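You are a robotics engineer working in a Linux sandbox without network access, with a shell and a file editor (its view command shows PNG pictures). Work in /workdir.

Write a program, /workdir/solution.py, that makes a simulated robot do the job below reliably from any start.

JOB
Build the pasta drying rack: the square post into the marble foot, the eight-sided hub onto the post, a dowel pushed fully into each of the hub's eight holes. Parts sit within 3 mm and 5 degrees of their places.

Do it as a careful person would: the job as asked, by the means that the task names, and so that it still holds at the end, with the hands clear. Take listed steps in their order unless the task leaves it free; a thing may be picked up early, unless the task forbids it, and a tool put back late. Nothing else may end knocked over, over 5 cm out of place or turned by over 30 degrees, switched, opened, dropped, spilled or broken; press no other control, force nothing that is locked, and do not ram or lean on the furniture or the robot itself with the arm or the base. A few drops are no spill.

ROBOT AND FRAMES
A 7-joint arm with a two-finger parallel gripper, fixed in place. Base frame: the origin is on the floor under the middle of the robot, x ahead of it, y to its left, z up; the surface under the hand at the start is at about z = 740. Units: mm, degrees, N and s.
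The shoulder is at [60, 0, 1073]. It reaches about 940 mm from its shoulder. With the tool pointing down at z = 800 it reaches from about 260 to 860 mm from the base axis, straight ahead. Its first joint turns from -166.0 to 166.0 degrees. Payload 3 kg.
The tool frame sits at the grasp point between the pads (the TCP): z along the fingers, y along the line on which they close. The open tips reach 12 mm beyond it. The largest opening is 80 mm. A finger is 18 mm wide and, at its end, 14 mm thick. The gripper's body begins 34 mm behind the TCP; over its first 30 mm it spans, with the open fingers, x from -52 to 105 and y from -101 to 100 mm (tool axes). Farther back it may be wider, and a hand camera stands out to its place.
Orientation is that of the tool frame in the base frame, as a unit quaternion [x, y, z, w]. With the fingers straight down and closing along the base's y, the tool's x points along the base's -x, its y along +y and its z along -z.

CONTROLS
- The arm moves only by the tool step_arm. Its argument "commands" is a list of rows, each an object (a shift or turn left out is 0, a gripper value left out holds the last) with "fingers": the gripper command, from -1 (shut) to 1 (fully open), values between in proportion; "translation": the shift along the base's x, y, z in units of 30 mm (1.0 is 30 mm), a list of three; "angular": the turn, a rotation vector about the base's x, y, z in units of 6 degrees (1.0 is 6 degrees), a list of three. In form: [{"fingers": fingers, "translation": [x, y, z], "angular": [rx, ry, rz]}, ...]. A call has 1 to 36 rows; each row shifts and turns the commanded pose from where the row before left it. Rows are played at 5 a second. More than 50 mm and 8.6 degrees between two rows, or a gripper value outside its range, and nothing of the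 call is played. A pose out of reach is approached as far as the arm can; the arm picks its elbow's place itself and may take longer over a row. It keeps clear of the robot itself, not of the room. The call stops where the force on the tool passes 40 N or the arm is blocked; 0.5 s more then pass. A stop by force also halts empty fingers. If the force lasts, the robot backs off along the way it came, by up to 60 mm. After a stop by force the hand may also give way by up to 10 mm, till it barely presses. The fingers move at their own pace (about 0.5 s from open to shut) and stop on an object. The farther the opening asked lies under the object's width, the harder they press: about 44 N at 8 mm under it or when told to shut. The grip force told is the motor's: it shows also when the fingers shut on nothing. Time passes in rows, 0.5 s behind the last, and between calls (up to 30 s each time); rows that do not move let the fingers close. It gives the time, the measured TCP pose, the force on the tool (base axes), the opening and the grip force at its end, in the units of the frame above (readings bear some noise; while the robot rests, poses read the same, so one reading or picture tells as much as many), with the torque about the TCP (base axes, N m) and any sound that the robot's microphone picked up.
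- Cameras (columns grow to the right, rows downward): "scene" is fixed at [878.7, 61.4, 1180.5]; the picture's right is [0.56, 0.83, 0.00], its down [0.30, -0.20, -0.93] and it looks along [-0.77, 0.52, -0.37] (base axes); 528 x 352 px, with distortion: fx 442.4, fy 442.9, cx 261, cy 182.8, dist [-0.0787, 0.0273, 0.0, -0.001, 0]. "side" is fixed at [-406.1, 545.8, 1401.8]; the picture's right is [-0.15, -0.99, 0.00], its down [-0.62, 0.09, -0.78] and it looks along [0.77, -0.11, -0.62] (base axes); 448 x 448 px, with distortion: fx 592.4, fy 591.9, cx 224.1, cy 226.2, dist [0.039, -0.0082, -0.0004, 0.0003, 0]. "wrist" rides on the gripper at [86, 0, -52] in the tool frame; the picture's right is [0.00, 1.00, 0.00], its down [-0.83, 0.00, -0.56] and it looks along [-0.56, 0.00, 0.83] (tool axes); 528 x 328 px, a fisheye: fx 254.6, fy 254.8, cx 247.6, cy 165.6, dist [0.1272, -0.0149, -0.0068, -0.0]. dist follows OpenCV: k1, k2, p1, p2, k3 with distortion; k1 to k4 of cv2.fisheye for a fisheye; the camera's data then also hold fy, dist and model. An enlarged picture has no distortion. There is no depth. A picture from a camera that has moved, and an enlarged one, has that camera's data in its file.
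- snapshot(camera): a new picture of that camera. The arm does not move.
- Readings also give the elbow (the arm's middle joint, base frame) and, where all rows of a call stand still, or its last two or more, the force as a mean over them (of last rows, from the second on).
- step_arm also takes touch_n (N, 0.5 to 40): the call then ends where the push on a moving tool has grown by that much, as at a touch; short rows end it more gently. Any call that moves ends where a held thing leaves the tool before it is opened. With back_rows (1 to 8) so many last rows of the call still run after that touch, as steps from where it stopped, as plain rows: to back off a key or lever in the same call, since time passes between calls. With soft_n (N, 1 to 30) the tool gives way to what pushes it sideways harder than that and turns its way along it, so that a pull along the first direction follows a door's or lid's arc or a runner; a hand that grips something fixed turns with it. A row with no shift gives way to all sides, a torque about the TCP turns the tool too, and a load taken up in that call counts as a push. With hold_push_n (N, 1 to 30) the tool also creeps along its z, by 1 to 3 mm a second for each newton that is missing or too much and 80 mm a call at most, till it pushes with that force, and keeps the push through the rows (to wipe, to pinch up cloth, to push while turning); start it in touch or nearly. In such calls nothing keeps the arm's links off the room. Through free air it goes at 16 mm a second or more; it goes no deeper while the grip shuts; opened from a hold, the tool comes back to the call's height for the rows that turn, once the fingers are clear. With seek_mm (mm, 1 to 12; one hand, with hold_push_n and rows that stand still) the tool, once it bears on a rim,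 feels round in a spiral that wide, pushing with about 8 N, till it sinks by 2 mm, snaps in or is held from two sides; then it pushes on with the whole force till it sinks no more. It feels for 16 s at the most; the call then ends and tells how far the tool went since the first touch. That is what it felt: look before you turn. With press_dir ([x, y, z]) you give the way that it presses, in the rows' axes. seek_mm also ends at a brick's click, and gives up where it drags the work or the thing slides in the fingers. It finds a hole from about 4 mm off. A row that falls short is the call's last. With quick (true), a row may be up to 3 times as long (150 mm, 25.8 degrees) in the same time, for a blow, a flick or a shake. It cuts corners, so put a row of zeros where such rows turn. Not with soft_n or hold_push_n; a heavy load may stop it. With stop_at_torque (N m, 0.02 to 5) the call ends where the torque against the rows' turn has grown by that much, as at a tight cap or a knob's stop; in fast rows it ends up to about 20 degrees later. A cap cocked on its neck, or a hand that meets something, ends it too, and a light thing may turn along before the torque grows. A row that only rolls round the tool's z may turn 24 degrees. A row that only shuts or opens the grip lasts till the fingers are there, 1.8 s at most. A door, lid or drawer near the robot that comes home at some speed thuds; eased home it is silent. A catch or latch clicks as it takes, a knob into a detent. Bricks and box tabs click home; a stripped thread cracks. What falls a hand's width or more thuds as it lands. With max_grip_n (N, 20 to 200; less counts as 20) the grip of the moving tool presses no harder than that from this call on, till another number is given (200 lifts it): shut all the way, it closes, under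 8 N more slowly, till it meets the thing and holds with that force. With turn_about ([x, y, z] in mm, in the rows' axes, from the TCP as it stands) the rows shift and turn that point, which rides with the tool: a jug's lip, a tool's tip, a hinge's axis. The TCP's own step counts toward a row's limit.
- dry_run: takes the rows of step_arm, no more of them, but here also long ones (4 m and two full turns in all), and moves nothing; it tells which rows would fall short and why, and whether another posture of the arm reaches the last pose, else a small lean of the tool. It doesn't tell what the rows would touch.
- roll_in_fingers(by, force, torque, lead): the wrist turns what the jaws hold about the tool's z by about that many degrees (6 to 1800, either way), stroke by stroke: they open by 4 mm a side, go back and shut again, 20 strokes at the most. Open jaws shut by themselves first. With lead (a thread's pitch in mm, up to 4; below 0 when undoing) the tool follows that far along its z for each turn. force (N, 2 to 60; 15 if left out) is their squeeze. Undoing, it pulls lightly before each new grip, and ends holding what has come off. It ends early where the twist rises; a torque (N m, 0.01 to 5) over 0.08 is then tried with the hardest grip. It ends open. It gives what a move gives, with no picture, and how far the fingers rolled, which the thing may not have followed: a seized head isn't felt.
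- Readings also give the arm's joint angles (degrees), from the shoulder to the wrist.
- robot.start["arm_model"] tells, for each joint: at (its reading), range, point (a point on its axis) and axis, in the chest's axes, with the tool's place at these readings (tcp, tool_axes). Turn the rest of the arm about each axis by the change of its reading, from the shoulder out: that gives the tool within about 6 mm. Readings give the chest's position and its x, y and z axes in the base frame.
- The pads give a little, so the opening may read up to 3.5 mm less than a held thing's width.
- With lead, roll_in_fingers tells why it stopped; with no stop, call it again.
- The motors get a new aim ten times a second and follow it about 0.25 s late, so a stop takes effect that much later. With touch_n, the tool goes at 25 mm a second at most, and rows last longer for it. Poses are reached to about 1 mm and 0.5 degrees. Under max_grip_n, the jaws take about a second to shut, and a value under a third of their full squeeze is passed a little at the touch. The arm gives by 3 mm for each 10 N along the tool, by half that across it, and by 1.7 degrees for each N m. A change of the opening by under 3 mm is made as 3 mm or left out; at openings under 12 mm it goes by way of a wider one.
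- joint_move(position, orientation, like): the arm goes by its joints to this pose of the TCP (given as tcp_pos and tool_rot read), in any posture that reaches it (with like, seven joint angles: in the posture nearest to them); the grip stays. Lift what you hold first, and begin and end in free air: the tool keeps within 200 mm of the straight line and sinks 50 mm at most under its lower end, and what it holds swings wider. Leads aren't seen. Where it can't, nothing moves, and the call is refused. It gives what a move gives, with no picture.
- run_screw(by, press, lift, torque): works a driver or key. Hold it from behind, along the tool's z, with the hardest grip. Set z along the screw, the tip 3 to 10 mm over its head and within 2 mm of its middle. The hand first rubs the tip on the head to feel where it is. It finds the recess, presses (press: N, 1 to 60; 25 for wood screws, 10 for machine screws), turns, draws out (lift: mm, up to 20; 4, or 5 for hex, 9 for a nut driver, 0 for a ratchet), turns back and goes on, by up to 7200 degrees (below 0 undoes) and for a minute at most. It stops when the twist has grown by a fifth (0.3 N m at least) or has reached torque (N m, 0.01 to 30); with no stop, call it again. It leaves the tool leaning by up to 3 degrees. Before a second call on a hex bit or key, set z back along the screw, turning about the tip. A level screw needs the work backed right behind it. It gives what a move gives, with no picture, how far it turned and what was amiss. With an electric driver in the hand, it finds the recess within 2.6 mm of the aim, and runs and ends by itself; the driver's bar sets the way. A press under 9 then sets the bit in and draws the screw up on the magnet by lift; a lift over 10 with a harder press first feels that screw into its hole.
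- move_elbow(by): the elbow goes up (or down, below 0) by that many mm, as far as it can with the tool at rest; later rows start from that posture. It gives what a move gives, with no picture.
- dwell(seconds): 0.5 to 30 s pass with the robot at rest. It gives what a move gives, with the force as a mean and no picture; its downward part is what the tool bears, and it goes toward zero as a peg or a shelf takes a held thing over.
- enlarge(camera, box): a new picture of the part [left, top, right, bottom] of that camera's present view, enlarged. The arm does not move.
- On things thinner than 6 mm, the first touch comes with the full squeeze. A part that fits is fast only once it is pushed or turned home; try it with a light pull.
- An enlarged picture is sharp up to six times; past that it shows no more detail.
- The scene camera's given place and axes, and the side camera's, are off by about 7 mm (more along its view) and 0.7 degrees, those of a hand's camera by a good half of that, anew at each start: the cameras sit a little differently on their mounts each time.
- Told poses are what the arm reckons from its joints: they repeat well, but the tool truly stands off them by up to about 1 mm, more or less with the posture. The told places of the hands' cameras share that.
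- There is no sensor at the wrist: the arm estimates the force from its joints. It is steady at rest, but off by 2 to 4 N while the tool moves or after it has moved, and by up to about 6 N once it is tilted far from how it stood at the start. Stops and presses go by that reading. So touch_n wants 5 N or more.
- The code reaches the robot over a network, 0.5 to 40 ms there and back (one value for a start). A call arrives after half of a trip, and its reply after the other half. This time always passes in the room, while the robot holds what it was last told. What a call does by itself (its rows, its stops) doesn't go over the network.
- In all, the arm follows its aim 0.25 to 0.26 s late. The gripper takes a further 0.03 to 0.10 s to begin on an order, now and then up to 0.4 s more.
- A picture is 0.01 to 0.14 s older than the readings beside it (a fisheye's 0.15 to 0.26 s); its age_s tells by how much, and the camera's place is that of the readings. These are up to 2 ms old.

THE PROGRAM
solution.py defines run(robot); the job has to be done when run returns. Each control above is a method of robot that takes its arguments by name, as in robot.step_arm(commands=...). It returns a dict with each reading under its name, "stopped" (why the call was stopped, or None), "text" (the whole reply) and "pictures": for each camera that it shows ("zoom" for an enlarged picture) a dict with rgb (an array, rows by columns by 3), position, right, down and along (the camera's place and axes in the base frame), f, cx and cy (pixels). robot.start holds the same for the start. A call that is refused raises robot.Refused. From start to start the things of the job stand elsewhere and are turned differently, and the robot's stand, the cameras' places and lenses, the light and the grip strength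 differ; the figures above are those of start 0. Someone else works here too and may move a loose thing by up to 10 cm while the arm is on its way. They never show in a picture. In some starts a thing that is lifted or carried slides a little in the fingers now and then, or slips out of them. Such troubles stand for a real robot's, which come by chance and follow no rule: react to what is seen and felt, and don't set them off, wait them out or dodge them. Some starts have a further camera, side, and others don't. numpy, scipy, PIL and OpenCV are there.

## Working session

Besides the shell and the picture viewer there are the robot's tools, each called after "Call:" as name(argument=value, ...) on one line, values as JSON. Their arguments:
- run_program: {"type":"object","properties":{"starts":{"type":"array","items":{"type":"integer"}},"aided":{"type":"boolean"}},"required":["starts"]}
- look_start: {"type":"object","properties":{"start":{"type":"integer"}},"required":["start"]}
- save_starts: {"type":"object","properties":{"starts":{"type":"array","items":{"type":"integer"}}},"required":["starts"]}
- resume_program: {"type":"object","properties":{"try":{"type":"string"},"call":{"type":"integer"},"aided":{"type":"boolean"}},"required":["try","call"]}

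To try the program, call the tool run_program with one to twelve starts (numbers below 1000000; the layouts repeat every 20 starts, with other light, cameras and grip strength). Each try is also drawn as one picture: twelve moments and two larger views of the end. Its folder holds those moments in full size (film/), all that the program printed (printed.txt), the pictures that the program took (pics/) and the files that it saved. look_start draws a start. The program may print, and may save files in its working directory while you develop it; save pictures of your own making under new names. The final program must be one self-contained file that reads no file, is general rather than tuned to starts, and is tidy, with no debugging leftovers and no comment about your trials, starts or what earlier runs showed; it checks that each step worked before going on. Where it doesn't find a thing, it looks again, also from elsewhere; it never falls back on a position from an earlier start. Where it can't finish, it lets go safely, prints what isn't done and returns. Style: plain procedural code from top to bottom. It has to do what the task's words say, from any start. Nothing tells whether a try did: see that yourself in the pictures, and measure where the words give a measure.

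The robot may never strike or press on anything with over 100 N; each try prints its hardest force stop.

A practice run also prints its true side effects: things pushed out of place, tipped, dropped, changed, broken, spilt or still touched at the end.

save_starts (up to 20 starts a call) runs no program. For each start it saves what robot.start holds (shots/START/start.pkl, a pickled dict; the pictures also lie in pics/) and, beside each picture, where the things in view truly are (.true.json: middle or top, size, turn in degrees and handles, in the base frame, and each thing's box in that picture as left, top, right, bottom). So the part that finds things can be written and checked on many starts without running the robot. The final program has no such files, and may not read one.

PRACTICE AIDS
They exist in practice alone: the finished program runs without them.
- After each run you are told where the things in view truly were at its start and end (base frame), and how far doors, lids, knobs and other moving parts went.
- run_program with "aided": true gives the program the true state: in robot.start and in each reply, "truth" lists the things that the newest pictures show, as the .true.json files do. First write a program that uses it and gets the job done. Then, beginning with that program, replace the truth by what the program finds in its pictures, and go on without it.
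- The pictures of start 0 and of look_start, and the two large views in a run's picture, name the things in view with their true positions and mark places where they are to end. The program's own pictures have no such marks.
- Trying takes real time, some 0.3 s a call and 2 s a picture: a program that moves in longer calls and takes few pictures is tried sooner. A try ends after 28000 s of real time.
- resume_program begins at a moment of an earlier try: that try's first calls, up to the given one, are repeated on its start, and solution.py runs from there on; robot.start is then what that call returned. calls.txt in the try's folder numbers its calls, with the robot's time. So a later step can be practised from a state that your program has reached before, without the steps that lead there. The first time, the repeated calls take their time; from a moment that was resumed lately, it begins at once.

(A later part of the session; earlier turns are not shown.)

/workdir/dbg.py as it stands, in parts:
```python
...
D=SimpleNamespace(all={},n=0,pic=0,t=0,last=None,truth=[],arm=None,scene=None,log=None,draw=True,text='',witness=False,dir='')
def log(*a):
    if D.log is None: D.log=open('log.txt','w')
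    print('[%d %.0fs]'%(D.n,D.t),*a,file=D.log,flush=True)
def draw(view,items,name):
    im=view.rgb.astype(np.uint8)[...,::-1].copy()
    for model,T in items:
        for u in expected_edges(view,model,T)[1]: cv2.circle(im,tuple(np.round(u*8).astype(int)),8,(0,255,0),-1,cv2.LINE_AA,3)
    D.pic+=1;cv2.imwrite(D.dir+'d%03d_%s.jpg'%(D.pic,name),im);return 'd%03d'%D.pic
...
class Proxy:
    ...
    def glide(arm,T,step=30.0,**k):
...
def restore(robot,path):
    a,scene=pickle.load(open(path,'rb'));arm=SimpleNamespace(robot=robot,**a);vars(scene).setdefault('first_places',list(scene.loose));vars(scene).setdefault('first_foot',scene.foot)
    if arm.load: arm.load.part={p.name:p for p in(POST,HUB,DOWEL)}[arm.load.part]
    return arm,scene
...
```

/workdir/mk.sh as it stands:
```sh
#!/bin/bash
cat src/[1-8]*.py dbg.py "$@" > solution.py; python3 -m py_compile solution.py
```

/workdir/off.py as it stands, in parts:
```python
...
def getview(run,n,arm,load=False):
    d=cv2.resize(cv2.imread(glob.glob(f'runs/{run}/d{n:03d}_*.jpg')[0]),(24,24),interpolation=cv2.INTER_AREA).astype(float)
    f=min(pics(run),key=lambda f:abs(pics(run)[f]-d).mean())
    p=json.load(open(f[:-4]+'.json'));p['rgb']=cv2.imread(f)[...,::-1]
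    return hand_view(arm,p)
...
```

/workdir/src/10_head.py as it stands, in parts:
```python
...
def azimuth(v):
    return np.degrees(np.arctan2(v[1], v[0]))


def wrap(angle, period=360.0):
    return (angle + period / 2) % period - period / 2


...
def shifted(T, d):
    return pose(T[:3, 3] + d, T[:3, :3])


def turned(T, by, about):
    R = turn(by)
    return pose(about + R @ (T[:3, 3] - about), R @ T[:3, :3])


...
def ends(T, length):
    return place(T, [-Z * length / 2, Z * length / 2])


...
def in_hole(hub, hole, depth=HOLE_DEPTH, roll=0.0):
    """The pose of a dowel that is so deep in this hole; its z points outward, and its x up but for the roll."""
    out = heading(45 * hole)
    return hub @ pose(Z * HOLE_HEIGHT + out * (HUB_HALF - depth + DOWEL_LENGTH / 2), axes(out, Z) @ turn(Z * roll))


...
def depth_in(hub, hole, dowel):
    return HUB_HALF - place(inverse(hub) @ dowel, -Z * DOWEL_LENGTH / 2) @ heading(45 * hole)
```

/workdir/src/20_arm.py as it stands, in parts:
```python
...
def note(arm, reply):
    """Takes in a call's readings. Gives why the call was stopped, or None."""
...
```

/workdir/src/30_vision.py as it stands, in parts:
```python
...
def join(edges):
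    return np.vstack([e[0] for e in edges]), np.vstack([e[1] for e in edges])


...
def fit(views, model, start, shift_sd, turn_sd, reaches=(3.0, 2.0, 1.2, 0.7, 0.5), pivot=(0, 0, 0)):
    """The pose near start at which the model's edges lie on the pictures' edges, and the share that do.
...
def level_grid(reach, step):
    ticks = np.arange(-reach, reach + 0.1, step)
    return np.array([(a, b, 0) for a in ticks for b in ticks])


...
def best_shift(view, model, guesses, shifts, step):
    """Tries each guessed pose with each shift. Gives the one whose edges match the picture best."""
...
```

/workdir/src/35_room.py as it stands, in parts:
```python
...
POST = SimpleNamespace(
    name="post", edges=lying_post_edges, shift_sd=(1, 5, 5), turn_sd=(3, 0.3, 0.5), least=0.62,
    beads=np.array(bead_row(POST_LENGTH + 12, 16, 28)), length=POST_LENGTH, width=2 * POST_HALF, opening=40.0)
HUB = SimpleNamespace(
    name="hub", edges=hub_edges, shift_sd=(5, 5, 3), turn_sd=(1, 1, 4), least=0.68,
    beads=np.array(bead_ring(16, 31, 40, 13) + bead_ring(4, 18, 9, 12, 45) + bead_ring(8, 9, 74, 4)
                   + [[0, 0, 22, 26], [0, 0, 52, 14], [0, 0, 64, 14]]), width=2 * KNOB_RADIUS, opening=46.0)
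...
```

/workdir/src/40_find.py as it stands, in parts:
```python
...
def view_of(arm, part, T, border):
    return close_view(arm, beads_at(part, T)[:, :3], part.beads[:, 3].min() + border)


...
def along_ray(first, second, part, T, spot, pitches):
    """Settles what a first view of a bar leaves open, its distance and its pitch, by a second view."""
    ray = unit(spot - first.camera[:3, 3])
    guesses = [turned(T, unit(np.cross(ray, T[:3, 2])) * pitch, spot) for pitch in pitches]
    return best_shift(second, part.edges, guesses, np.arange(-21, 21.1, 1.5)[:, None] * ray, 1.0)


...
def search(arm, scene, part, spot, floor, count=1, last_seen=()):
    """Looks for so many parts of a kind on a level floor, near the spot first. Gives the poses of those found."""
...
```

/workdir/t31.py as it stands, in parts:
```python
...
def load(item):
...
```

```bash
cd /workdir; cat src/30_vision.py
```

```text
# ---------------------------------------------------------------- pictures

def make_view(picture):
    """A picture with its camera's data."""
    told = pose(picture["position"], np.column_stack([picture["right"], picture["down"], picture["along"]]))
    rgb = picture["rgb"].astype(np.float32)
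    return SimpleNamespace(
        told=told, camera=told, rgb=rgb, smooth=cv2.GaussianBlur(rgb, (0, 0), 0.9),
        focal=np.array([picture["f"], picture.get("fy", picture["f"])]),
        centre=np.array([picture["cx"], picture["cy"]]), size=np.array(rgb.shape[1::-1]),
        model=picture.get("model"), dist=picture.get("dist"), tcp=told, boxes=[], beads=np.zeros((0, 4)))


def screened(view, beads):
    """The view, with these beads known to stand in the way."""
    if view is not None:
        view.beads = np.vstack([view.beads, beads])
    return view


def project(view, points):
    c = (np.asarray(points, float) - view.camera[:3, 3]) @ view.camera[:3, :3]
    if view.model == "fisheye":
        k = view.dist
        r = np.maximum(np.linalg.norm(c[..., :2], axis=-1, keepdims=True), 1e-9)
        t = np.minimum(np.arctan2(r, c[..., 2:]), 1.45)
        flat = c[..., :2] / r * t * (1 + t ** 2 * (k[0] + t ** 2 * (k[1] + t ** 2 * (k[2] + t ** 2 * k[3]))))
    else:
        flat = c[..., :2] / np.maximum(c[..., 2:], 1e-3)
    return flat * view.focal + view.centre


def in_picture(view, pixels, margin=3):
    return ((pixels > margin) & (pixels < view.size - 1 - margin)).all(-1)


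def sample(image, pixels):
    pixels = np.clip(pixels, -1e4, 1e4).astype(np.float32)
    return cv2.remap(image, pixels[..., 0], pixels[..., 1], cv2.INTER_LINEAR, borderMode=cv2.BORDER_REPLICATE)


def past_beads(eye, points, beads):
    """Which points the eye sees past the beads."""
    length = np.linalg.norm(points - eye, axis=1, keepdims=True)
    middles = beads[:, :3] - eye
    along = (points - eye) / length @ middles.T
    return ~(((middles ** 2).sum(1) - along ** 2 < beads[:, 3] ** 2) & (along > 0) & (along < length)).any(1)


def unblocked(view, points):
    """Which points the camera sees past the fingers and what they hold."""
    free = past_beads(view.camera[:3, 3], points, view.beads)
    eye = place(inverse(view.tcp), view.camera[:3, 3])
    rays = place(inverse(view.tcp), points) - eye
    for box in view.boxes:
        shares = (box - eye)[:, None] / np.where(abs(rays) < 1e-9, 1e-9, rays)
        free &= shares.min(0).max(1) > np.minimum(shares.max(0).min(1), 1)
    return free


# ---------------------------------------------------------------- the parts' edges

def line_edge(a, b, count):
    points = np.linspace(a, b, count + 2)[1:-1]
    return points, np.tile(unit(np.subtract(b, a)), (count, 1))


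def polygon_edge(sides, half, z, count):
    """Points, tangents and outward normals of a level regular polygon."""
    normals = np.repeat([heading(360 * i / sides) for i in range(sides)], count, 0)
    tangents = np.cross(Z, normals)
    along = np.tile(np.linspace(-0.8, 0.8, count), sides)[:, None] * half * np.tan(np.pi / sides)
    return normals * half + tangents * along + Z * z, tangents, normals


def circle_edge(middle, u, v, radius, count):
    a = np.arange(count)[:, None] * 2 * np.pi / count
    normals = np.cos(a) * u + np.sin(a) * v
    return middle + radius * normals, np.cos(a) * v - np.sin(a) * u, normals


def facing(eye, edge):
    """The cosine under which the eye sees the face at each point of an edge."""
    return (unit(eye - edge[0]) * edge[2]).sum(1)


def pick(edge, chosen):
    return edge[0][chosen], edge[1][chosen]


def join(edges):
    return np.vstack([e[0] for e in edges]), np.vstack([e[1] for e in edges])


def foot_edges(eye):
    top = polygon_edge(4, COLLAR_HALF - 0.25, COLLAR_TOP, 10)
    base = polygon_edge(4, COLLAR_HALF - 0.25, MARBLE_TOP, 5)
    rim = circle_edge(Z * (MARBLE_TOP - 1.0), X, Y, FOOT_RADIUS - 0.6, 48)
    return join([polygon_edge(4, SOCKET_HALF, COLLAR_TOP, 14), pick(top, facing(eye, top) < -0.05),
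                 pick(base, facing(eye, base) > 0.15), pick(rim, facing(eye, rim) < -0.2)])


def hub_edges(eye):
    top = polygon_edge(8, HUB_HALF - 0.1, HUB_TOP - 0.1, 10)
    under = polygon_edge(8, HUB_HALF - 0.1, HUB_UNDERSIDE + 0.3, 6)
    knob = np.array([[0, 0, z, KNOB_RADIUS + 3] for z in (HUB_TOP + 2, HUB_TOP + 10, KNOB_TOP - 8)])
    side = facing(eye, top)
    edges = [pick(top, ((side < -0.03) | (side > 0.25)) & past_beads(eye, top[0], knob)),
             pick(under, facing(eye, under) > 0.15), circle_edge(Z * KNOB_TOP, X, Y, KNOB_RADIUS - 3.0, 20)]
    for k in range(8):
        out = heading(45 * k)
        middle = out * HUB_HALF + Z * HOLE_HEIGHT
        if unit(eye - middle) @ out > 0.3:
            edges.append(circle_edge(middle, np.cross(Z, out), Z, HOLE_RADIUS, 14))
    return join(edges)


def collar_edges(eye):
    """The outline of the square collar under the hub, as far as it shows beneath the octagon."""
    bottom = polygon_edge(4, COLLAR_HALF, 0.0, 14)
    edges = [pick(bottom, facing(eye, bottom) > 0.1)]
    for k in range(4):
        if (eye @ heading(90 * k) > COLLAR_HALF) != (eye @ heading(90 * k + 90) > COLLAR_HALF):
            corner = heading(90 * k + 45) * COLLAR_HALF * np.sqrt(2)
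            edges.append(line_edge(corner, corner + Z * HUB_UNDERSIDE, 14))
    points, tangents = join(edges)
    crossing = points + (eye - points) * (HUB_UNDERSIDE - points[:, 2:]) / (eye[2] - points[:, 2:])
    return pick((points, tangents), np.linalg.norm(crossing[:, :2], axis=1) > 1.1 * HUB_HALF)


def post_edges(eye):
    """The outline of the post, whose edges are rounded."""
    half = np.array([POST_HALF, POST_HALF, POST_LENGTH / 2])
    edges = []
    for i, j, k, count, rounding in ((0, 1, 2, 80, 1.2), (0, 2, 1, 12, 3.0), (1, 2, 0, 12, 3.0)):
        for si, sj in ((1, 1), (1, -1), (-1, 1), (-1, -1)):
            if (si * eye[i] > half[i]) != (sj * eye[j] > half[j]):
                corner = np.zeros(3)
                corner[[i, j]] = si * (half[i] - rounding), sj * (half[j] - rounding)
                along = np.eye(3)[k]
                out = unit(np.cross(along, eye - corner))
                corner = corner + out * rounding * np.sign(out @ corner)
                edges.append(line_edge(corner - along * (half[k] - 2), corner + along * (half[k] - 2), count))
    return join(edges)


def lying_post_edges(eye):
    """The post with its x up. Its side lies in shadow, so the top face's edge shows better than the lower one."""
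    edge = post_edges(eye)
    lower = (edge[0][:, 0] < 0) & (abs(edge[1][:, 2]) > 0.5)
    if not lower.any():
        return edge
    upper, half = np.array([1, np.sign(eye[1]), 0]) * (POST_HALF - 0.5), Z * (POST_LENGTH / 2 - 2)
    kept = (abs(eye[1]) > 0.3 * eye[0]) & (np.arange(len(lower)) % 2 == 0)
    return join([line_edge(upper - half, upper + half, 80), pick(edge, ~lower | kept)])


def stand_edges(eye):
    """The foot's edges that show past the post standing in it, and the lower part of that post."""
    post = in_socket(np.eye(4))
    points, tangents = post_edges(place(inverse(post), eye))
    sides, foot = (place(post, points), tangents @ post[:3, :3].T), foot_edges(eye)
    return join([pick(foot, past_beads(eye, foot[0], beads_at(POST, post))),
                 pick(sides, abs(sides[0][:, 2] - COLLAR_TOP - 35) < 30)])


def dowel_edges(eye):
    """The outline of a dowel, whose ends are chamfered."""
    chamfer = 1.5
    half = DOWEL_LENGTH / 2
    toward, across = level(eye), np.cross(Z, level(eye))
    lean = min(DOWEL_RADIUS / np.hypot(eye[0], eye[1]), 0.9)
    edges = []
    for s in (1, -1):
        side = DOWEL_RADIUS * (lean * toward + s * np.sqrt(1 - lean ** 2) * across)
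        edges.append(line_edge(side - Z * (half - 2), side + Z * (half - 2), 80))
        height = s * eye[2] - half
        inset = 0 if abs(height) < np.hypot(eye[0], eye[1]) else chamfer
        rim = circle_edge(Z * s * (half - inset), toward, across, DOWEL_RADIUS - chamfer + inset, 40)
        edges.append(pick(rim, rim[2] @ toward * np.sign(height) < -0.3))
    return join(edges)


def spoke_edges(eye):
    """The outline of a dowel as far as it stands out of the hub."""
    edge = dowel_edges(eye)
    return pick(edge, edge[0][:, 2] > 2 * HOLE_DEPTH - DOWEL_LENGTH / 2)


def end_edges(model):
    """Of a bar's edges, those that run across it."""
    def edges(eye):
        edge = model(eye)
        return pick(edge, abs(edge[1][:, 2]) < 0.5)
    return edges


# ---------------------------------------------------------------- fitting edges

def expected_edges(view, model, T):
    """The model's edge points that the view should show: in the base frame, in pixels, and their normals."""
    eye = view.camera[:3, 3]
    points, tangents = model(place(inverse(T), eye))
    points, tangents = place(T, points), tangents @ T[:3, :3].T
    pixels = project(view, points)
    shown = in_picture(view, pixels) & unblocked(view, points)
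    normals = unit(project(view, points + 0.1 * tangents) - pixels)[:, ::-1] * [1, -1]
    return points[shown], pixels[shown], normals[shown]


def match_edges(view, model, T, reach):
    """Looks for the strongest edge within reach (mm) of each expected edge point."""
    points, pixels, normals = expected_edges(view, model, T)
    if len(points) == 0:
        return None
    scale = view.focal[0] / np.linalg.norm(points - view.camera[:3, 3], axis=1)
    span = np.maximum(reach * scale, 2.0)[:, None]
    steps = np.arange(-np.ceil(span.max()) - 1, np.ceil(span.max()) + 1.1, 0.5)
    line = pixels[:, None] + normals[:, None] * steps[:, None]
    sideways = (normals[:, ::-1] * [1, -1])[:, None]
    profile = sum(sample(view.smooth, line + k * sideways) for k in (-1.5, 0, 1.5)) / 3
    slope = np.linalg.norm(profile[:, 2:] - profile[:, :-2], axis=2)
    steps = steps[1:-1]
    peaks = (slope[:, 1:-1] >= slope[:, :-2]) & (slope[:, 1:-1] > slope[:, 2:]) & (abs(steps[1:-1]) <= span)
    weight = np.sqrt(slope[:, 1:-1]) * peaks * np.exp(-0.5 * (steps[1:-1] / span) ** 2)
    best = weight.argmax(1) + 1
    a, b, c = (slope[np.arange(len(points)), best + k] for k in (-1, 0, 1))
    offset = steps[best] + 0.5 * np.clip(0.5 * (a - c) / np.minimum(a - 2 * b + c, -1e-6), -1, 1)
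    found = (weight.max(1) > 0) & (b > 3.0)
    return SimpleNamespace(view=view, points=points, normals=normals, scale=scale, offset=offset, found=found,
                           pixels=pixels + offset[:, None] * normals)


def fit(views, model, start, shift_sd, turn_sd, reaches=(3.0, 2.0, 1.2, 0.7, 0.5), pivot=(0, 0, 0)):
    """The pose near start at which the model's edges lie on the pictures' edges, and the share that do.

    shift_sd and turn_sd tell how far it may differ from start along and about the part's own axes.
    """
    sd = np.r_[np.broadcast_to(shift_sd, 3), np.broadcast_to(turn_sd, 3)].astype(float)
    pivot = np.array(pivot, float)

    def moved(x):
        return start @ pose(x[:3] + pivot, turn(x[3:])) @ pose(-pivot)

    x = np.zeros(6)
    for reach in reaches:
        matches = [m for m in (match_edges(v, model, moved(x), reach) for v in views) if m]
        if sum(m.found.sum() for m in matches) < 12:
            return start, 0.0
        local = [place(inverse(moved(x)), m.points[m.found]) for m in matches]
        noise = np.concatenate([np.maximum(0.35, 0.2 * reach * m.scale[m.found]) for m in matches])

        def misses(x):
            T = moved(x)
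            return np.concatenate([((project(m.view, place(T, p)) - m.pixels[m.found]) * m.normals[m.found]).sum(1)
                                   for m, p in zip(matches, local)]) / noise

        for _ in range(4):
            r = misses(x)
            J = np.column_stack([(misses(x + 0.01 * e) - r) / 0.01 for e in np.eye(6)])
            w = 0.1 / (1 + (r / 2) ** 2) ** 2
            x = x - np.linalg.solve(J.T @ (J * w[:, None]) + np.diag(sd ** -2), J.T @ (w * r) + x / sd ** 2)
    return moved(x), agreement(views, model, moved(x), 0.3 * len(views))


def agreement(views, model, T, tolerance=0.3, fewest=30):
    """The share of the expected edge points that have an edge within the tolerance (mm, or 0.7 pixels)."""
    matches = [m for m in (match_edges(v, model, T, 3 * tolerance) for v in views) if m]
    hits = sum((m.found & (abs(m.offset) < np.maximum(0.7, tolerance * m.scale))).sum() for m in matches)
    return hits / max(sum(len(m.points) for m in matches), fewest)


def level_grid(reach, step):
    ticks = np.arange(-reach, reach + 0.1, step)
    return np.array([(a, b, 0) for a in ticks for b in ticks])


def edge_field(view, T, step):
    """Which way and how much the picture's colour changes, blurred to suit a search round T by steps (mm)."""
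    blur = max(0.9, 0.6 * step * view.focal[0] / apart(T, view.camera))
    soft = cv2.GaussianBlur(np.sqrt(view.rgb + 10), (0, 0), blur)
    dx, dy = (cv2.Sobel(soft, -1, *d, scale=blur / 8) for d in ((1, 0), (0, 1)))
    return np.dstack([(dx * dx).sum(2), (dx * dy).sum(2), (dy * dy).sum(2)])


def edge_scores(view, field, points, normals, shifts):
    """For each shift of the points, how clearly the picture has edges there with these normals (0 to 1)."""
    if len(points) < 4:
        return np.zeros(len(shifts))
    pixels = project(view, points + shifts[:, None])
    g, (nx, ny) = sample(field, pixels), normals.T
    across = g[..., 0] * nx ** 2 + 2 * g[..., 1] * nx * ny + g[..., 2] * ny ** 2
    total = g[..., 0] + g[..., 2] + 1e-9
    clear = (across / total) ** 4 * np.sqrt(total / (total + 0.3)) * in_picture(view, pixels, 1)
    return clear.sum(1) / max(len(points), 15)


def best_shift(view, model, guesses, shifts, step):
    """Tries each guessed pose with each shift. Gives the one whose edges match the picture best."""
    field = edge_field(view, guesses[0], step)
    best, best_score = guesses[0], 0.0
    for T in guesses:
        points, _, normals = expected_edges(view, model, T)
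        scores = edge_scores(view, field, points[::2], normals[::2], shifts)
        if scores.max() > best_score:
            best, best_score = shifted(T, shifts[scores.argmax()]), scores.max()
    return best


def best_fit(view, model, guesses, shifts, step, *fit_options):
    """Fits from each guessed pose with its best shift. Gives the best of these fits."""
    starts = [best_shift(view, model, [T], shifts, step) for T in guesses]
    return max((fit([view], model, T, *fit_options) for T in starts), key=lambda result: result[1])


def darkness(view, part, T, shifts=np.zeros((1, 3))):
    """For each shift of a bar, the share of its ends' points that have a dark gap just inside them instead of wood."""
    points = expected_edges(view, end_edges(part.edges), T)[0]
    if len(points) == 0:
        return np.zeros(len(shifts))
    inward = np.sign((T[:3, 3] - points) @ T[:3, 2])[:, None] * T[:3, 2]
    shades = [sample(view.smooth, project(view, points + inward * d + shifts[:, None])).mean(2) for d in (2, 14, 26)]
    return (3 * shades[0] < np.max(shades, axis=0)).mean(1)


def slide_to_ends(views, part, T, slides):
    """Slides a bar along its length to where its ends show best and its sides stop."""
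    along = T[:3, 2]
    shifts, scores = slides[:, None] * along, -0.1 * abs(slides) / abs(slides).max()
    for view in views:
        field = edge_field(view, T, 1.0)
        points, _, normals = expected_edges(view, end_edges(part.edges), T)
        scores = scores + edge_scores(view, field, points, normals, shifts) - darkness(view, part, T, shifts)
        points, _, normals = expected_edges(view, part.edges, T)
        z = (points - T[:3, 3]) @ along
        last = abs(abs(z) - part.length / 2 + 11) < 8
        beyond = points[last] + np.sign(z[last, None]) * along * 22
        scores = scores + 0.5 * (edge_scores(view, field, points[last], normals[last], shifts)
                                 - edge_scores(view, field, beyond, normals[last], shifts))
    return shifted(T, shifts[scores.argmax()])


def roughness(view, part, T):
    """The share of a bar's length on which its colour changes in steps, unlike smooth wood's."""
    points = np.linspace(*ends(T, part.length - 16), int(part.length / 2))
    points = points + unit(view.camera[:3, 3] - points) * part.width / 2
    pixels = project(view, points)
    shown = in_picture(view, pixels) & unblocked(view, points)
    shade = np.log(sample(view.smooth, pixels[None])[0].mean(1) + 15)
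    steps = abs(np.diff(shade))[shown[1:] & shown[:-1]]
    return (steps > 0.1).sum() / max(len(steps), 10)


# ---------------------------------------------------------------- spotting parts

MAP_STEP = 2.0


def top_map(view, middle, radius, z):
    """The picture laid onto the level plane at height z: its colours, where they are known, and the points."""
    ticks = np.arange(-radius, radius + 0.1, MAP_STEP)
    gx, gy = np.meshgrid(middle[0] + ticks, middle[1] + ticks)
    points = np.dstack([gx, gy, np.full_like(gx, z)])
    pixels = project(view, points)
    known = in_picture(view, pixels, 1)
    known[known] = unblocked(view, points[known])
    return sample(view.smooth, pixels), known, points


def strongest(score, count, spacing):
    """The cells of the highest separate peaks."""
    score = score.astype(np.float32)
    cells = []
    for _ in range(count):
        row, column = np.unravel_index(score.argmax(), score.shape)
        if score[row, column] <= 0:
            break
        cells.append((row, column))
        cv2.circle(score, (int(column), int(row)), int(spacing / MAP_STEP), 0, -1)
    return cells


def find_blocks(view, part, middle, radius, floor):
    """Poses of the brown blobs that look like the foot or the hub, the likeliest first."""
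    size, height, period = (HUB_HALF, HUB_TOP, 45) if part is HUB else (COLLAR_HALF, 45.0, 90)
    colours, known, points = top_map(view, middle, radius, floor + height)
    red, green, blue = np.log(colours + 12).transpose(2, 0, 1)
    brown = (np.clip(np.minimum(red - green, 2 * (green - blue)), 0, 0.45) * known).astype(np.float32)
    blobs = (cv2.GaussianBlur(brown, (0, 0), 0.6 * size / MAP_STEP)
             - cv2.GaussianBlur(brown, (0, 0), 1.5 * size / MAP_STEP))
    found = []
    for cell in strongest(blobs - 0.03, 5, 60):
        guesses = [upright(np.r_[points[cell][:2], floor], yaw) for yaw in np.arange(0, period, 7.5)]
        T = best_shift(view, part.edges, guesses, level_grid(15, 2.5), 2.5)
        found.append(fit([view], part.edges, T, (10, 10, 6), (0.5, 0.5, 8)))
    return [T for T, quality in sorted(found, key=lambda item: -item[1]) if quality > 0.45]


def find_bars(view, middle, radius, z, length, width, count):
    """Poses of level, light wooden bars of about this size, the clearest first."""
    colours, known, points = top_map(view, middle, radius, z)
    if known.sum() < 100:
        return []
    wood = ((colours[..., 0] - colours[..., 2]) / np.median(colours[known].mean(1))).astype(np.float32)
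    side = wood.shape[0]
    flank, cells = int(round((0.75 * width + 5) / MAP_STEP)), int(length / MAP_STEP) | 1
    best, best_angle = np.zeros_like(wood), np.zeros_like(wood)
    for angle in np.arange(0, 180, 2.5):
        M = cv2.getRotationMatrix2D(((side - 1) / 2, (side - 1) / 2), angle, 1)
        valid = cv2.warpAffine(known.astype(np.float32), M, (side, side))
        patch = cv2.blur(cv2.warpAffine(wood, M, (side, side)), (3, max(1, int(width / 4)) | 1))
        ridge = patch - np.maximum(np.roll(patch, flank, 0), np.roll(patch, -flank, 0))
        ridge = valid * np.tanh(np.maximum(ridge, 0) / 0.25)
        beyond = cv2.blur(ridge, (7, 1))
        beyond = np.roll(beyond, cells // 2 + 5, 1) + np.roll(beyond, -(cells // 2 + 5), 1)
        score = cv2.blur(ridge, (cells, 1), borderType=cv2.BORDER_CONSTANT) - 0.2 * beyond
        score = cv2.warpAffine(score, M, (side, side), flags=cv2.INTER_LINEAR | cv2.WARP_INVERSE_MAP)
        best_angle[score > best] = angle
        best = np.maximum(best, score)
    bars = []
    while len(bars) < count and best.max() > 0.4:
        cell = np.unravel_index(best.argmax(), best.shape)
        bars.append(pose(points[cell], axes(heading(best_angle[cell]), Z)))
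        parallel = abs(wrap(best_angle - best_angle[cell], 180)) < 20
        best[(distance_to_segment(points, *ends(bars[-1], 1.3 * length)) < width) & parallel] = 0
    return bars
```

```bash
cd /workdir; cat src/40_find.py; sed -n 1,60p src/35_room.py; cat off.py lib.py; cat t36.py
```

```text
# ---------------------------------------------------------------- finding and measuring

def fit_bar(views, part, T, shift_sd, turn_sd, slides, pivot=(0, 0, 0)):
    """Fits a post or dowel. Gives its pose, the share of its edges seen, and whether an end was made out.

    Only by an end that was made out is it slid along its length, and only within the range of slides.
    """
    fixed = np.broadcast_to(shift_sd, 3) * [1, 1, 0.005]
    T, _ = fit(views, part.edges, T, fixed, turn_sd, (3.0, 3.0, 2.0, 1.0), pivot)
    slid = slide_to_ends(views, part, T, np.arange(slides[0], slides[1] + 0.1, 1.0))
    slid, quality = fit(views, part.edges, slid, shift_sd, turn_sd, (1.5, 1.0, 0.7, 0.5), pivot)
    if any(agreement([view], end_edges(part.edges), slid, 0.6, 10) > 0.45 and darkness(view, part, slid)[0] < 0.6
           for view in views):
        return slid, quality, True
    return *fit(views, part.edges, T, fixed, turn_sd, (0.7, 0.5), pivot), False


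def fit_lying_bar(view, part, guess, slack):
    """Like fit_bar, for a bar that lies within slack (mm) of the guess. Only smooth wood counts."""
    guesses = [turned(guess, Z * angle, guess[:3, 3]) for angle in 0.8 * np.arange(4 - slack, slack - 3)]
    T = best_shift(view, part.edges, guesses, np.arange(-slack, slack + 0.1)[:, None] * level(guess[:3, 1]), 1.0)
    T, quality, end_seen = fit_bar([view], part, T, part.shift_sd, part.turn_sd, (-24, 24))
    return T, quality * (roughness(view, part, T) < 0.2), end_seen


def locate(view, part, guess, slack):
    """The part's pose, within slack (mm) of the guess, or None if the picture doesn't show it there."""
    if view is None:
        return None
    if part is POST or part is DOWEL:
        T, quality, end_seen = fit_lying_bar(view, part, guess, slack)
        quality *= end_seen
    else:
        guesses = [turned(guess, Z * angle, guess[:3, 3]) for angle in (0, -3, 3, -6, 6)]
        T, quality = best_fit(view, part.edges, guesses, level_grid(slack, 1.5), 1.5, part.shift_sd, part.turn_sd)
    return T if quality > part.least else None


def view_of(arm, part, T, border):
    return close_view(arm, beads_at(part, T)[:, :3], part.beads[:, 3].min() + border)


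def measure(arm, part, guess, behind=()):
    """Measures a part that should be in view at the guessed pose, maybe partly behind other things."""
    T = locate(screened(view_of(arm, part, guess, 20), beads_of(behind)), part, guess, 12)
    if T is None:
        raise Trouble(f"the {part.name} isn't where it was")
    return T


def along_ray(first, second, part, T, spot, pitches):
    """Settles what a first view of a bar leaves open, its distance and its pitch, by a second view."""
    ray = unit(spot - first.camera[:3, 3])
    guesses = [turned(T, unit(np.cross(ray, T[:3, 2])) * pitch, spot) for pitch in pitches]
    return best_shift(second, part.edges, guesses, np.arange(-21, 21.1, 1.5)[:, None] * ray, 1.0)


def lookouts(arm, scene, spot, floor):
    """Takes the hand to one high place after another, first over the spot, and yields where it looks."""
    side = azimuth(spot - arm.points[0])
    reach = np.clip(np.linalg.norm((spot - arm.points[0])[:2]), 480, 740)
    height = max(scene.table + FREE_HEIGHT + 100 - floor, 440)
    for swing, nearer in ((0, 0), (-18, 0), (18, 0), (0, 170), (-34, 60), (34, 60)):
        middle = np.r_[arm.points[0, :2], floor] + heading(side + swing) * (reach - nearer)
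        choices = [looking_at(arm, middle, hanging(side + swing + camera_side, tilt), height, 10)
                   for camera_side, tilt in ((0, -25), (-30, -25), (0, -35), (0, -45), (-90, -25), (180, -15))]
        if visit(arm, scene, choices):
            yield middle


def likely_poses(view, part, middle, floor, last_seen, found):
    """Yields where a part may be: what looks like it, where it was, and for a dowel close beside those found."""
    if part is POST:
        yield from find_bars(view, middle, 450, floor + POST_HALF, POST_LENGTH, POST.width, 5)
    elif part is DOWEL:
        yield from find_bars(view, middle, 450, floor + DOWEL_ON_REST, DOWEL_LENGTH, DOWEL.width, 16)
    else:
        yield from find_blocks(view, part, middle, 450, floor)
    yield from (T for T in last_seen if T is not None)
    yield from (T @ pose(Y * side) for T in found for side in (16, -16))


def search(arm, scene, part, spot, floor, count=1, last_seen=()):
    """Looks for so many parts of a kind on a level floor, near the spot first. Gives the poses of those found."""
    def worth_a_look(T):
        all_points = part.edges(place(inverse(T), view.camera[:3, 3]))[0]
        return (all(ends_apart(T, other) > 10 for other in found)
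                and 2 * len(expected_edges(view, part.edges, T)[0]) > len(all_points))

    found = []
    for middle in lookouts(arm, scene, spot, floor):
        view = wide_view(arm)
        for guess in filter(worth_a_look, likely_poses(view, part, middle, floor, last_seen, found)):
            T = locate(view_of(arm, part, guess, 30), part, guess, 9)
            if T is not None and part is DOWEL:
                ray = T[:3, 3] - view.camera[:3, 3]
                T = shifted(T, ray * (guess[2, 3] - T[2, 3]) / ray[2])
            if T is not None and worth_a_look(T):
                found.append(T)
            if len(found) == count:
                return found
    return found


def search_fallen_post(arm, scene, spot):
    """Like search, but from several places at once, for a post that may have come to lie on other things."""
    views, fits = [wide_view(arm) for _ in lookouts(arm, scene, spot, scene.table)], []
    for first, height in product(views, (25, 55)):
        for T in find_bars(first, spot, 450, scene.table + height, POST_LENGTH, POST.width, 2):
            across = np.cross(T[:3, 2], (T - first.camera)[:3, 3])
            second = max(views, key=lambda view: abs(across @ (view.camera - first.camera)[:3, 3]))
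            T = along_ray(first, second, POST, T, T[:3, 3], range(-21, 22, 3))
            fits.append(fit_bar(views, POST, T, 6, (3, 4, 6), (-50, 50)))
    return [T for T, quality, end_seen in sorted(fits, key=lambda result: -result[1]) if quality > 0.6 and end_seen][:1]


def find(arm, scene, part, spot, last_seen=None):
    found = search_fallen_post(arm, scene, spot) if part is POST and scene.tried else []
    found = found or search(arm, scene, part, spot, scene.table, 1, [last_seen])
    if not found:
        raise Trouble(f"the {part.name} is nowhere to be seen")
    return found[0]


def solve_mount(views, foot):
    """The mount's error and the foot's pose that best explain all views, and the worst view's misfit (mm)."""
    error = inverse(views[0].told) @ views[0].camera
    x = np.r_[error[:3, 3], rotvec(error[:3, :3]), foot[:3, 3], azimuth(foot[:3, 0]), np.zeros(3 * len(views))]
    matches = [match_edges(view, foot_edges, view.foot, 0.5) for view in views]
    local = [place(inverse(m.view.foot), m.points[m.found]) for m in matches]

    def misses(x):
        parts = [x[:3] / [4, 4, 8], x[3:6] / 0.6, [(x[8] - TABLE) / 3], x[10:] / 0.15]
        for k, (m, points) in enumerate(zip(matches, local)):
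            m.view.camera = m.view.told @ pose(x[:3], turn(x[3:6]))
            pixels = project(m.view, place(upright(x[6:9] + x[10 + 3 * k:13 + 3 * k], x[9]), points))
            parts.append(np.arcsinh(((pixels - m.pixels[m.found]) * m.normals[m.found]).sum(1)))
        return np.concatenate(parts)

    x = least_squares(misses, x, max_nfev=40).x
    return pose(x[:3], turn(x[3:6])), upright(x[6:9], x[9]), np.linalg.norm(x[10:].reshape(-1, 3), axis=1).max()


def calibrate(arm, scene):
    """Learns how the hand camera sits on its mount, by looking at the foot from several sides."""
    inward = azimuth(toward_robot(arm, scene.foot))
    views = []
    for side, tilt, roll, distance, raised in ((180, -20, 0, 300, 12), (180, -20, 0, 170, 0), (120, -5, 0, 175, -8),
                                               (60, -15, -15, 170, 10), (0, 22, 0, 200, 0), (-50, 0, 15, 170, 10),
                                               (0, 0, 0, 180, 0), (0, 0, 0, 330, 0)):
        T = looking_at(arm, place(scene.foot, Z * 50), hanging(inward + side, tilt, roll), distance, raised)
        if visit(arm, scene, [T]):
            view = view_of(arm, FOOT, scene.foot, 15)
            view.foot = locate(view, FOOT, scene.foot, 15)
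            if view.foot is not None:
                views.append(view)
                scene.foot = view.foot
    if len(views) < 5:
        raise Trouble("the foot can't be seen from enough sides")
    mount_error, foot, misfit = solve_mount(views, scene.foot)
    if misfit > 2.0:
        raise Trouble("the views of the foot don't agree")
    arm.mount_error, arm.calibrated, scene.foot, scene.table = mount_error, True, foot, foot[2, 3]


# ---------------------------------------------------------------- keeping clear

def bead_ring(count, radius, z, size, first=0.0):
    return [[*(heading(first + 360 * i / count) * radius + Z * z), size] for i in range(count)]


def bead_row(length, size, count):
    return [[0, 0, z, size] for z in np.linspace(size - length / 2, length / 2 - size, count)]


# Each part with its edges, how far a fit may shift and turn it as it lies, the share of its edges that must be
# seen, the beads (middle and radius) that stand for its body, and the fingers' opening on it and round it.
FOOT = SimpleNamespace(
    name="foot", edges=foot_edges, shift_sd=(5, 5, 3), turn_sd=(0.3, 0.3, 5), least=0.72,
    beads=np.array(bead_ring(40, 75, 24.5, 6) + bead_ring(12, 50, 14, 16) + bead_ring(4, 21, 49, 8, 45)))
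STAND = SimpleNamespace(
    name="foot with the post", edges=stand_edges, shift_sd=(5, 5, 3), turn_sd=(0.3, 0.3, 5), least=0.62,
    beads=FOOT.beads)
POST = SimpleNamespace(
    name="post", edges=lying_post_edges, shift_sd=(1, 5, 5), turn_sd=(3, 0.3, 0.5), least=0.62,
    beads=np.array(bead_row(POST_LENGTH + 12, 16, 28)), length=POST_LENGTH, width=2 * POST_HALF, opening=40.0)
HUB = SimpleNamespace(
    name="hub", edges=hub_edges, shift_sd=(5, 5, 3), turn_sd=(1, 1, 4), least=0.68,
    beads=np.array(bead_ring(16, 31, 40, 13) + bead_ring(4, 18, 9, 12, 45) + bead_ring(8, 9, 74, 4)
                   + [[0, 0, 22, 26], [0, 0, 52, 14], [0, 0, 64, 14]]), width=2 * KNOB_RADIUS, opening=46.0)
DOWEL = SimpleNamespace(
    name="dowel", edges=dowel_edges, shift_sd=(3, 4, 4), turn_sd=(3, 0.5, 0.01), least=0.72,
    beads=np.array(bead_row(DOWEL_LENGTH + 4, DOWEL_RADIUS, 32)), length=DOWEL_LENGTH, width=2 * DOWEL_RADIUS,
    opening=20.0)
SPOKE = SimpleNamespace(edges=spoke_edges, length=DOWEL_LENGTH)


def beads_at(part, T):
    return np.column_stack([place(T, part.beads[:, :3]), part.beads[:, 3]])


def beads_of(things):
    return np.vstack([[[0, 0, 0, 0]]] + [beads_at(part, T) for part, T in things])


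def spokes(scene):
    """The dowels in the hub."""
    return [(DOWEL, scene.hub @ T) for T in scene.filled.values()]


def obstacles(scene, but=None):
    """The beads of all known things, but for any that has the given pose."""
    things = [(FOOT, scene.foot), (POST, scene.post), (HUB, scene.hub)] + [(DOWEL, T) for T in scene.loose]
    return beads_of([(part, T) for part, T in things + spokes(scene)
                     if T is not None and (but is None or apart(T, but) > 1)])


def hand_clearance(T, opening, load, beads, table):
    """The least distance from the hand, and what it holds, to the beads and the table."""
    boxes = np.concatenate([HAND + [[-2], [2]], finger_boxes(opening)])
    local = place(inverse(T), beads[:, :3])[:, None]
    outside = np.linalg.norm(np.maximum(np.maximum(boxes[:, 0] - local, local - boxes[:, 1]), 0), axis=2)
    gap = min((outside - beads[:, 3:]).min(), (boxes * T[2, :3]).min(1).sum(1).min() + T[2, 3] - table)
    if load:
from lib import *
import json,glob
_c={}
def pics(run):
    if run not in _c: _c[run]={f:cv2.resize(cv2.imread(f),(24,24),interpolation=cv2.INTER_AREA).astype(float) for f in sorted(glob.glob(f'runs/{run}/pics/*.png'))}
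    return _c[run]
def getview(run,n,arm,load=False):
    d=cv2.resize(cv2.imread(glob.glob(f'runs/{run}/d{n:03d}_*.jpg')[0]),(24,24),interpolation=cv2.INTER_AREA).astype(float)
    f=min(pics(run),key=lambda f:abs(pics(run)[f]-d).mean())
    p=json.load(open(f[:-4]+'.json'));p['rgb']=cv2.imread(f)[...,::-1]
    return hand_view(arm,p)
def picview(run,name,arm):
    f=f'runs/{run}/pics/{name}.png';p=json.load(open(f[:-4]+'.json'));p['rgb']=cv2.imread(f)[...,::-1]
    return hand_view(arm,p)
import glob
exec(''.join(open(f).read() for f in sorted(glob.glob('/workdir/src/[1-8]*.py')))+open('/workdir/dbg.py').read())
D.dir='tmp/o/'
from off import *
import re,sys
def old(arm,view):
    T = arm.tcp @ arm.load.held
    swings = [turned(T, arm.tcp[:3, 1] * angle, arm.tcp[:3, 3]) for angle in (0, -3, 3, -6, 6, -9, 9)]
    T = best_shift(view, hub_edges, swings, level_grid(6, 1.5) @ arm.tcp[:3, [0, 2, 1]].T, 1.0)
    return fit([view], hub_edges, T, 3, 3, (2.0, 1.2, 0.7, 0.5, 0.3), KNOB_GRIP)
def new(arm,view):
    before = arm.tcp @ arm.load.held
    shifts = level_grid(6, 1.5) @ arm.tcp[:3, [0, 2, 1]].T
    starts = [best_shift(view, hub_edges, [turned(before, arm.tcp[:3, 1] * angle, arm.tcp[:3, 3])], shifts, 1.0) for angle in (0, -3, 3, -6, 6, -9, 9)]
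    return max((fit([view], hub_edges, T, 3, 3, (2.0, 1.2, 0.7, 0.5, 0.3), KNOB_GRIP) for T in starts),key=lambda r:r[1])
g=np.random.default_rng(0)
runs=[r[5:] for r in sorted(glob.glob('runs/0[23][028]_*')) if int(r[5:8])>=28]
for run in ["032_start58","030_start45"]:
    t=open(f'runs/{run}/log.txt').read()
    m=re.search(r'\[(\d+) \d+s\] == mount_hub',t);ds=re.findall(r'in hand hub.*q ([\d.]+) d(\d+)',t)
    if not m or not ds: continue
    arm,scene=restore(None,'runs/%s/state_%04d_mount_hub.pkl'%(run,int(m[1])))
    view=getview(run,int(ds[0][1]),arm);view.beads=view.beads[:0];arm.tcp=view.tcp;h0=arm.load.held
    perts=[(0,0,0)]+[(g.uniform(-6,6),g.uniform(-2,2),g.uniform(-3,3)) for _ in range(4)]
    out=[]
    for f in (old,new):
        tips=[]
        for sw,dx,dz in perts:
            arm.load.held=shifted(turned(h0,Y*sw,np.zeros(3)),X*dx+Z*dz)
            T,q=f(arm,view);tips.append(np.r_[(inverse(arm.tcp)@T-h0)[:3,3],q])
        tips=np.array(tips);out.append('%s first %s spread %s q %.2f..%.2f'%(f.__name__,tips[0,:3].round(1),np.ptp(tips[:,:3],axis=0).round(1),tips[:,3].min(),tips[:,3].max()))
    print(run,*out,flush=True)
```

```bash
cd /workdir; cat > t43.py <<'E'
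from off import *
import re
rows=[]
for f in sorted(glob.glob('runs/03[234]_*/log.txt')):
    run=f.split('/')[1];t=open(f).read()
    m=re.search(r'\[(\d+) \d+s\] == mount_hub',t);d=re.search(r'post top.*q ([\d.]+) d(\d+) d(\d+)',t)
    if not m or not d: continue
    foot=[float(x) for x in re.findall(r'locate foot \[.*?x(-?[\d.]+) ',t[:m.start()])][-1]
    arm,scene=restore(None,'runs/%s/state_%04d_mount_hub.pkl'%(run,int(m[1])))
    views=[getview(run,int(d[k]),arm) for k in (2,3)]
    P=turned(scene.post,Z*wrap(foot-azimuth(scene.post[:3,0]),90),scene.post[:3,3]);top=ends(P,240)[0]
    out=[]
    for sd in (0.5,4):
        o=[]
        for e in (0,-6,6):
            T=best_shift(views[0],post_edges,[turned(P,Z*e,top)],level_grid(9,1.5),1.0)
            T=along_ray(views[0],views[-1],POST,T,top,(0,))
            T,q=fit(views,post_edges,T,3,(1,1,sd),pivot=-Z*120)
            o.append('%.1f/%.2f'%(wrap(azimuth(T[:3,0])-foot,90),q))
        out.append(' '.join(o))
    print(run,' | '.join(out),flush=True)
E
python3 t43.py
```

```text
032_start49 0.5/0.80 -6.0/0.42 5.8/0.68 | 0.5/0.79 -1.8/0.59 0.6/0.79
032_start50 0.8/0.97 -6.1/0.57 6.2/0.62 | 1.0/0.97 1.1/0.78 1.0/0.97
032_start51 -0.9/0.98 -6.7/0.69 5.9/0.42 | -1.1/0.99 -6.9/0.69 -1.1/0.84
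032_start52 -0.3/0.91 -5.9/0.55 6.0/0.49 | -0.5/0.95 -1.5/0.76 2.8/0.53
032_start53 0.2/0.79 -6.3/0.72 4.8/0.79 | 3.2/0.88 3.2/0.87 3.3/0.87
032_start54 0.6/0.99 -6.1/0.52 5.6/0.68 | 1.5/0.99 1.7/0.80 1.6/1.00
032_start55 -0.2/0.94 -4.2/0.86 6.2/0.69 | -2.4/0.97 -2.4/0.97 -2.4/0.97
032_start56 -0.5/1.00 -5.7/0.43 5.9/0.53 | -1.7/0.99 -1.8/0.77 -1.7/0.99
032_start57 -0.1/0.75 -4.6/0.81 5.9/0.49 | -3.2/0.87 -3.3/0.86 -2.9/0.61
032_start58 -0.7/0.95 -5.7/0.61 6.0/0.52 | -2.0/0.97 -2.0/0.95 -1.9/0.98
032_start59 -1.2/0.98 -6.0/0.70 5.8/0.47 | -1.4/0.98 -1.4/0.98 -1.4/0.98
033_start54 0.3/0.99 -6.2/0.59 5.8/0.71 | 1.8/0.99 1.8/0.99 1.8/0.99
033_start60 -0.2/0.91 -5.6/0.61 6.0/0.55 | -0.3/0.91 -1.2/0.74 -0.2/0.91
033_start61 0.4/0.94 -5.7/0.57 6.0/0.47 | 1.1/0.94 1.1/0.91 1.2/0.94
033_start62 0.4/0.96 -5.8/0.46 5.9/0.72 | 0.5/0.96 0.5/0.96 5.9/0.72
033_start63 -0.8/0.80 -5.2/0.64 6.1/0.52 | -1.2/0.93 -1.3/0.74 -1.3/0.76
033_start64 -0.2/0.73 -5.3/0.67 6.0/0.46 | -2.5/0.94 -2.5/0.80 -2.4/0.80
033_start65 -1.5/1.00 -4.5/0.88 5.8/0.50 | -2.1/0.99 -2.1/0.99 -2.0/0.99
033_start66 0.1/0.73 -5.9/0.61 5.4/0.93 | 3.5/0.93 3.5/0.93 3.5/0.93
033_start67 -0.2/0.93 -5.7/0.65 5.7/0.55 | -2.3/0.95 -2.3/0.96 -2.2/0.96
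033_start68 0.0/0.69 -6.3/0.76 6.6/0.90 | 7.0/0.91 -9.8/0.74 7.5/0.89
033_start69 -0.4/0.96 -5.9/0.55 5.9/0.51 | -0.5/0.95 -0.5/0.96 1.0/0.88
033_start78 -0.5/0.99 -6.0/0.45 5.8/0.63 | -1.7/0.99 -1.8/0.77 -1.6/0.92
034_start70 -0.9/0.88 -6.1/0.57 6.1/0.62 | -0.7/0.91 -0.8/0.90 -0.7/0.94
034_start71 -1.3/0.95 -6.8/0.52 5.8/0.41 | -1.6/0.97 -5.3/0.54 -1.6/0.79
034_start72 -0.2/0.97 -5.9/0.56 5.9/0.50 | -0.2/0.97 -0.9/0.60 1.0/0.82
034_start73 -0.1/0.69 -5.9/0.76 6.4/0.69 | -5.8/0.77 -5.9/0.77 0.2/0.69
034_start74 1.1/0.93 -4.7/0.58 5.8/0.67 | 1.7/0.93 1.5/0.93 1.8/0.93
034_start75 -0.6/1.00 -5.9/0.68 5.8/0.43 | -1.7/0.99 -1.7/0.99 -1.9/0.76
034_start76 -0.3/0.88 -5.5/0.68 6.2/0.63 | -2.3/0.94 -2.3/0.94 -2.3/0.94
034_start77 -0.7/0.86 -5.3/0.65 6.1/0.39 | -2.7/0.89 -2.7/0.88 -2.7/0.75
034_start79 -0.1/0.74 -6.6/0.75 5.9/0.49 | -2.9/0.93 -3.0/0.93 -3.0/0.77
034_start80 -1.2/0.93 -5.7/0.65 5.9/0.54 | -1.5/0.93 -1.5/0.92 -1.5/0.93
034_start81 -0.6/0.94 -5.0/0.68 6.1/0.67 | -1.3/0.97 -1.3/0.97 -1.3/0.97
034_start82 1.4/0.98 -6.0/0.42 6.0/0.74 | 2.0/0.97 2.0/0.82 6.0/0.74
```

```bash
cd /workdir; cat > expk.py <<'E'

def EXPERIMENT(arm, scene):
    note(arm, arm.robot.start); arm.aim = arm.tcp
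    out = in_hole(scene.hub, 7)[:3, 2]
    for k in range(19):
        if k: glide(arm, shifted(arm.aim, out * 3), 1.5)
        arm.robot.snapshot(camera='scene')
        t=[(x['name'][-4:],x['centre'],x['tilt']) for x in D.truth if 'dowel' not in x['name'] and x['name'][-4:] in ('foot','post',' hub')]
        log(k,'depth %.1f'%depth_in(scene.hub,7,arm.tcp@arm.load.held),'F',(in_hole(scene.hub,7)[:3,:3].T@arm.force).round(1),t)
        if k%3==0:
            v=view_of(arm,HUB,scene.hub,30)
            if v is not None: log(draw(v,[(hub_edges,scene.hub)],'hub'))
E
./mk.sh expk.py; echo 034_start77/state_0359_insert_dowel.pkl > resume.txt
```

```text
(no output)
```

Call:
resume_program(try="034_start77", call=399, aided=true)

```text
start 77: the program ran to its end; ended at 634 s after 44 calls; force stops 0; side effects: pasta dowel is still touched; picture: runs/035_start77/film.png
truly, at the start (base frame, mm): marble foot middle [320.0, 555.0, 767.0], turned -51.0 degrees; square post middle [491.0, 653.0, 752.0], turned -53.0 degrees; eight-sided hub middle [163.0, 501.0, 779.0], turned 135.0 degrees; dowel middle [388.0, 329.0, 758.0], turned 42.0 degrees; dowel middle [413.0, 352.0, 758.0], turned 42.0 degrees; dowel middle [438.0, 374.0, 758.0], turned 42.0 degrees; dowel middle [464.0, 397.0, 758.0], turned 42.0 degrees; dowel middle [489.0, 420.0, 758.0], turned 42.0 degrees; dowel middle [514.0, 443.0, 758.0], turned 42.0 degrees; dowel middle [540.0, 465.0, 758.0], turned 42.0 degrees; dowel middle [565.0, 488.0, 758.0], turned 42.0 degrees; brown mailer right front ear middle [55.0, 648.0, 741.0], turned to -0.0 degrees (shut 90.0, open 0.0); brown mailer right inner wall middle [167.0, 660.0, 741.0], turned to 0.0 degrees (shut 90.0, open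 0.0); brown mailer right wall top middle [144.0, 682.0, 741.0], turned to 0.0 degrees (shut 90.0, open 0.0); brown mailer right outer wall middle [121.0, 705.0, 741.0], turned to -0.0 degrees (shut 90.0, open 0.0); brown mailer front wall middle [-31.0, 733.0, 741.0], turned to 0.0 degrees (shut 90.0, open 0.0)
truly, at the end (base frame, mm): marble foot middle [335.0, 554.0, 770.0], turned -48.0 degrees; square post middle [339.0, 554.0, 869.0], turned 132.0 degrees; eight-sided hub middle [345.0, 554.0, 1001.0], turned 132.0 degrees; dowel middle [387.0, 328.0, 758.0], turned 42.0 degrees; dowel middle [412.0, 351.0, 758.0], turned 42.0 degrees; dowel middle [448.0, 546.0, 1003.0], turned 76.0 degrees; dowel middle [273.0, 488.0, 1003.0], turned -46.0 degrees; dowel middle [418.0, 621.0, 996.0], turned 157.0 degrees; dowel middle [349.0, 652.0, 998.0], turned -166.0 degrees; dowel middle [247.0, 560.0, 1003.0], turned -91.0 degrees; dowel middle [280.0, 628.0, 1001.0], turned -131.0 degrees; dowel rest middle [475.0, 407.0, 749.0], turned -48.0 degrees; spice box middle [314.0, 789.0, 749.0], turned -45.0 degrees; brown mailer right inner wall middle [167.0, 660.0, 741.0], turned to 0.0 degrees (shut 90.0, open 0.0); brown mailer right wall top middle [144.0, 682.0, 741.0], turned to 0.0 degrees (shut 90.0, open 0.0); brown mailer right back ear middle [178.0, 771.0, 741.0], turned to 0.0 degrees (shut 90.0, open 0.0)
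truly, parts that move: brown mailer right front ear turns from 90 (shut) to 0 (open) degrees: -0 at the start, -0 to -0 on the way, -0 at the end; brown mailer right inner wall turns from 90 (shut) to 0 (open) degrees: 0 at the start, 0 to 0 on the way, 0 at the end; brown mailer right wall top turns from 90 (shut) to 0 (open) degrees: 0 at the start, 0 to 0 on the way, 0 at the end; brown mailer right outer wall turns from 90 (shut) to 0 (open) degrees: -0 at the start, -0 to -0 on the way, -0 at the end; brown mailer front wall turns from 90 (shut) to 0 (open) degrees: 0 at the start, 0 to 0 on the way, 0 at the end; brown mailer right back ear turns from 90 (shut) to 0 (open) degrees: 0 at the start, 0 to 0 on the way, 0 at the end; brown mailer right lid wing turns from 90 (shut) to 0 (open) degrees: 0 at the start, 0 to 0 on the way, 0 at the end
```

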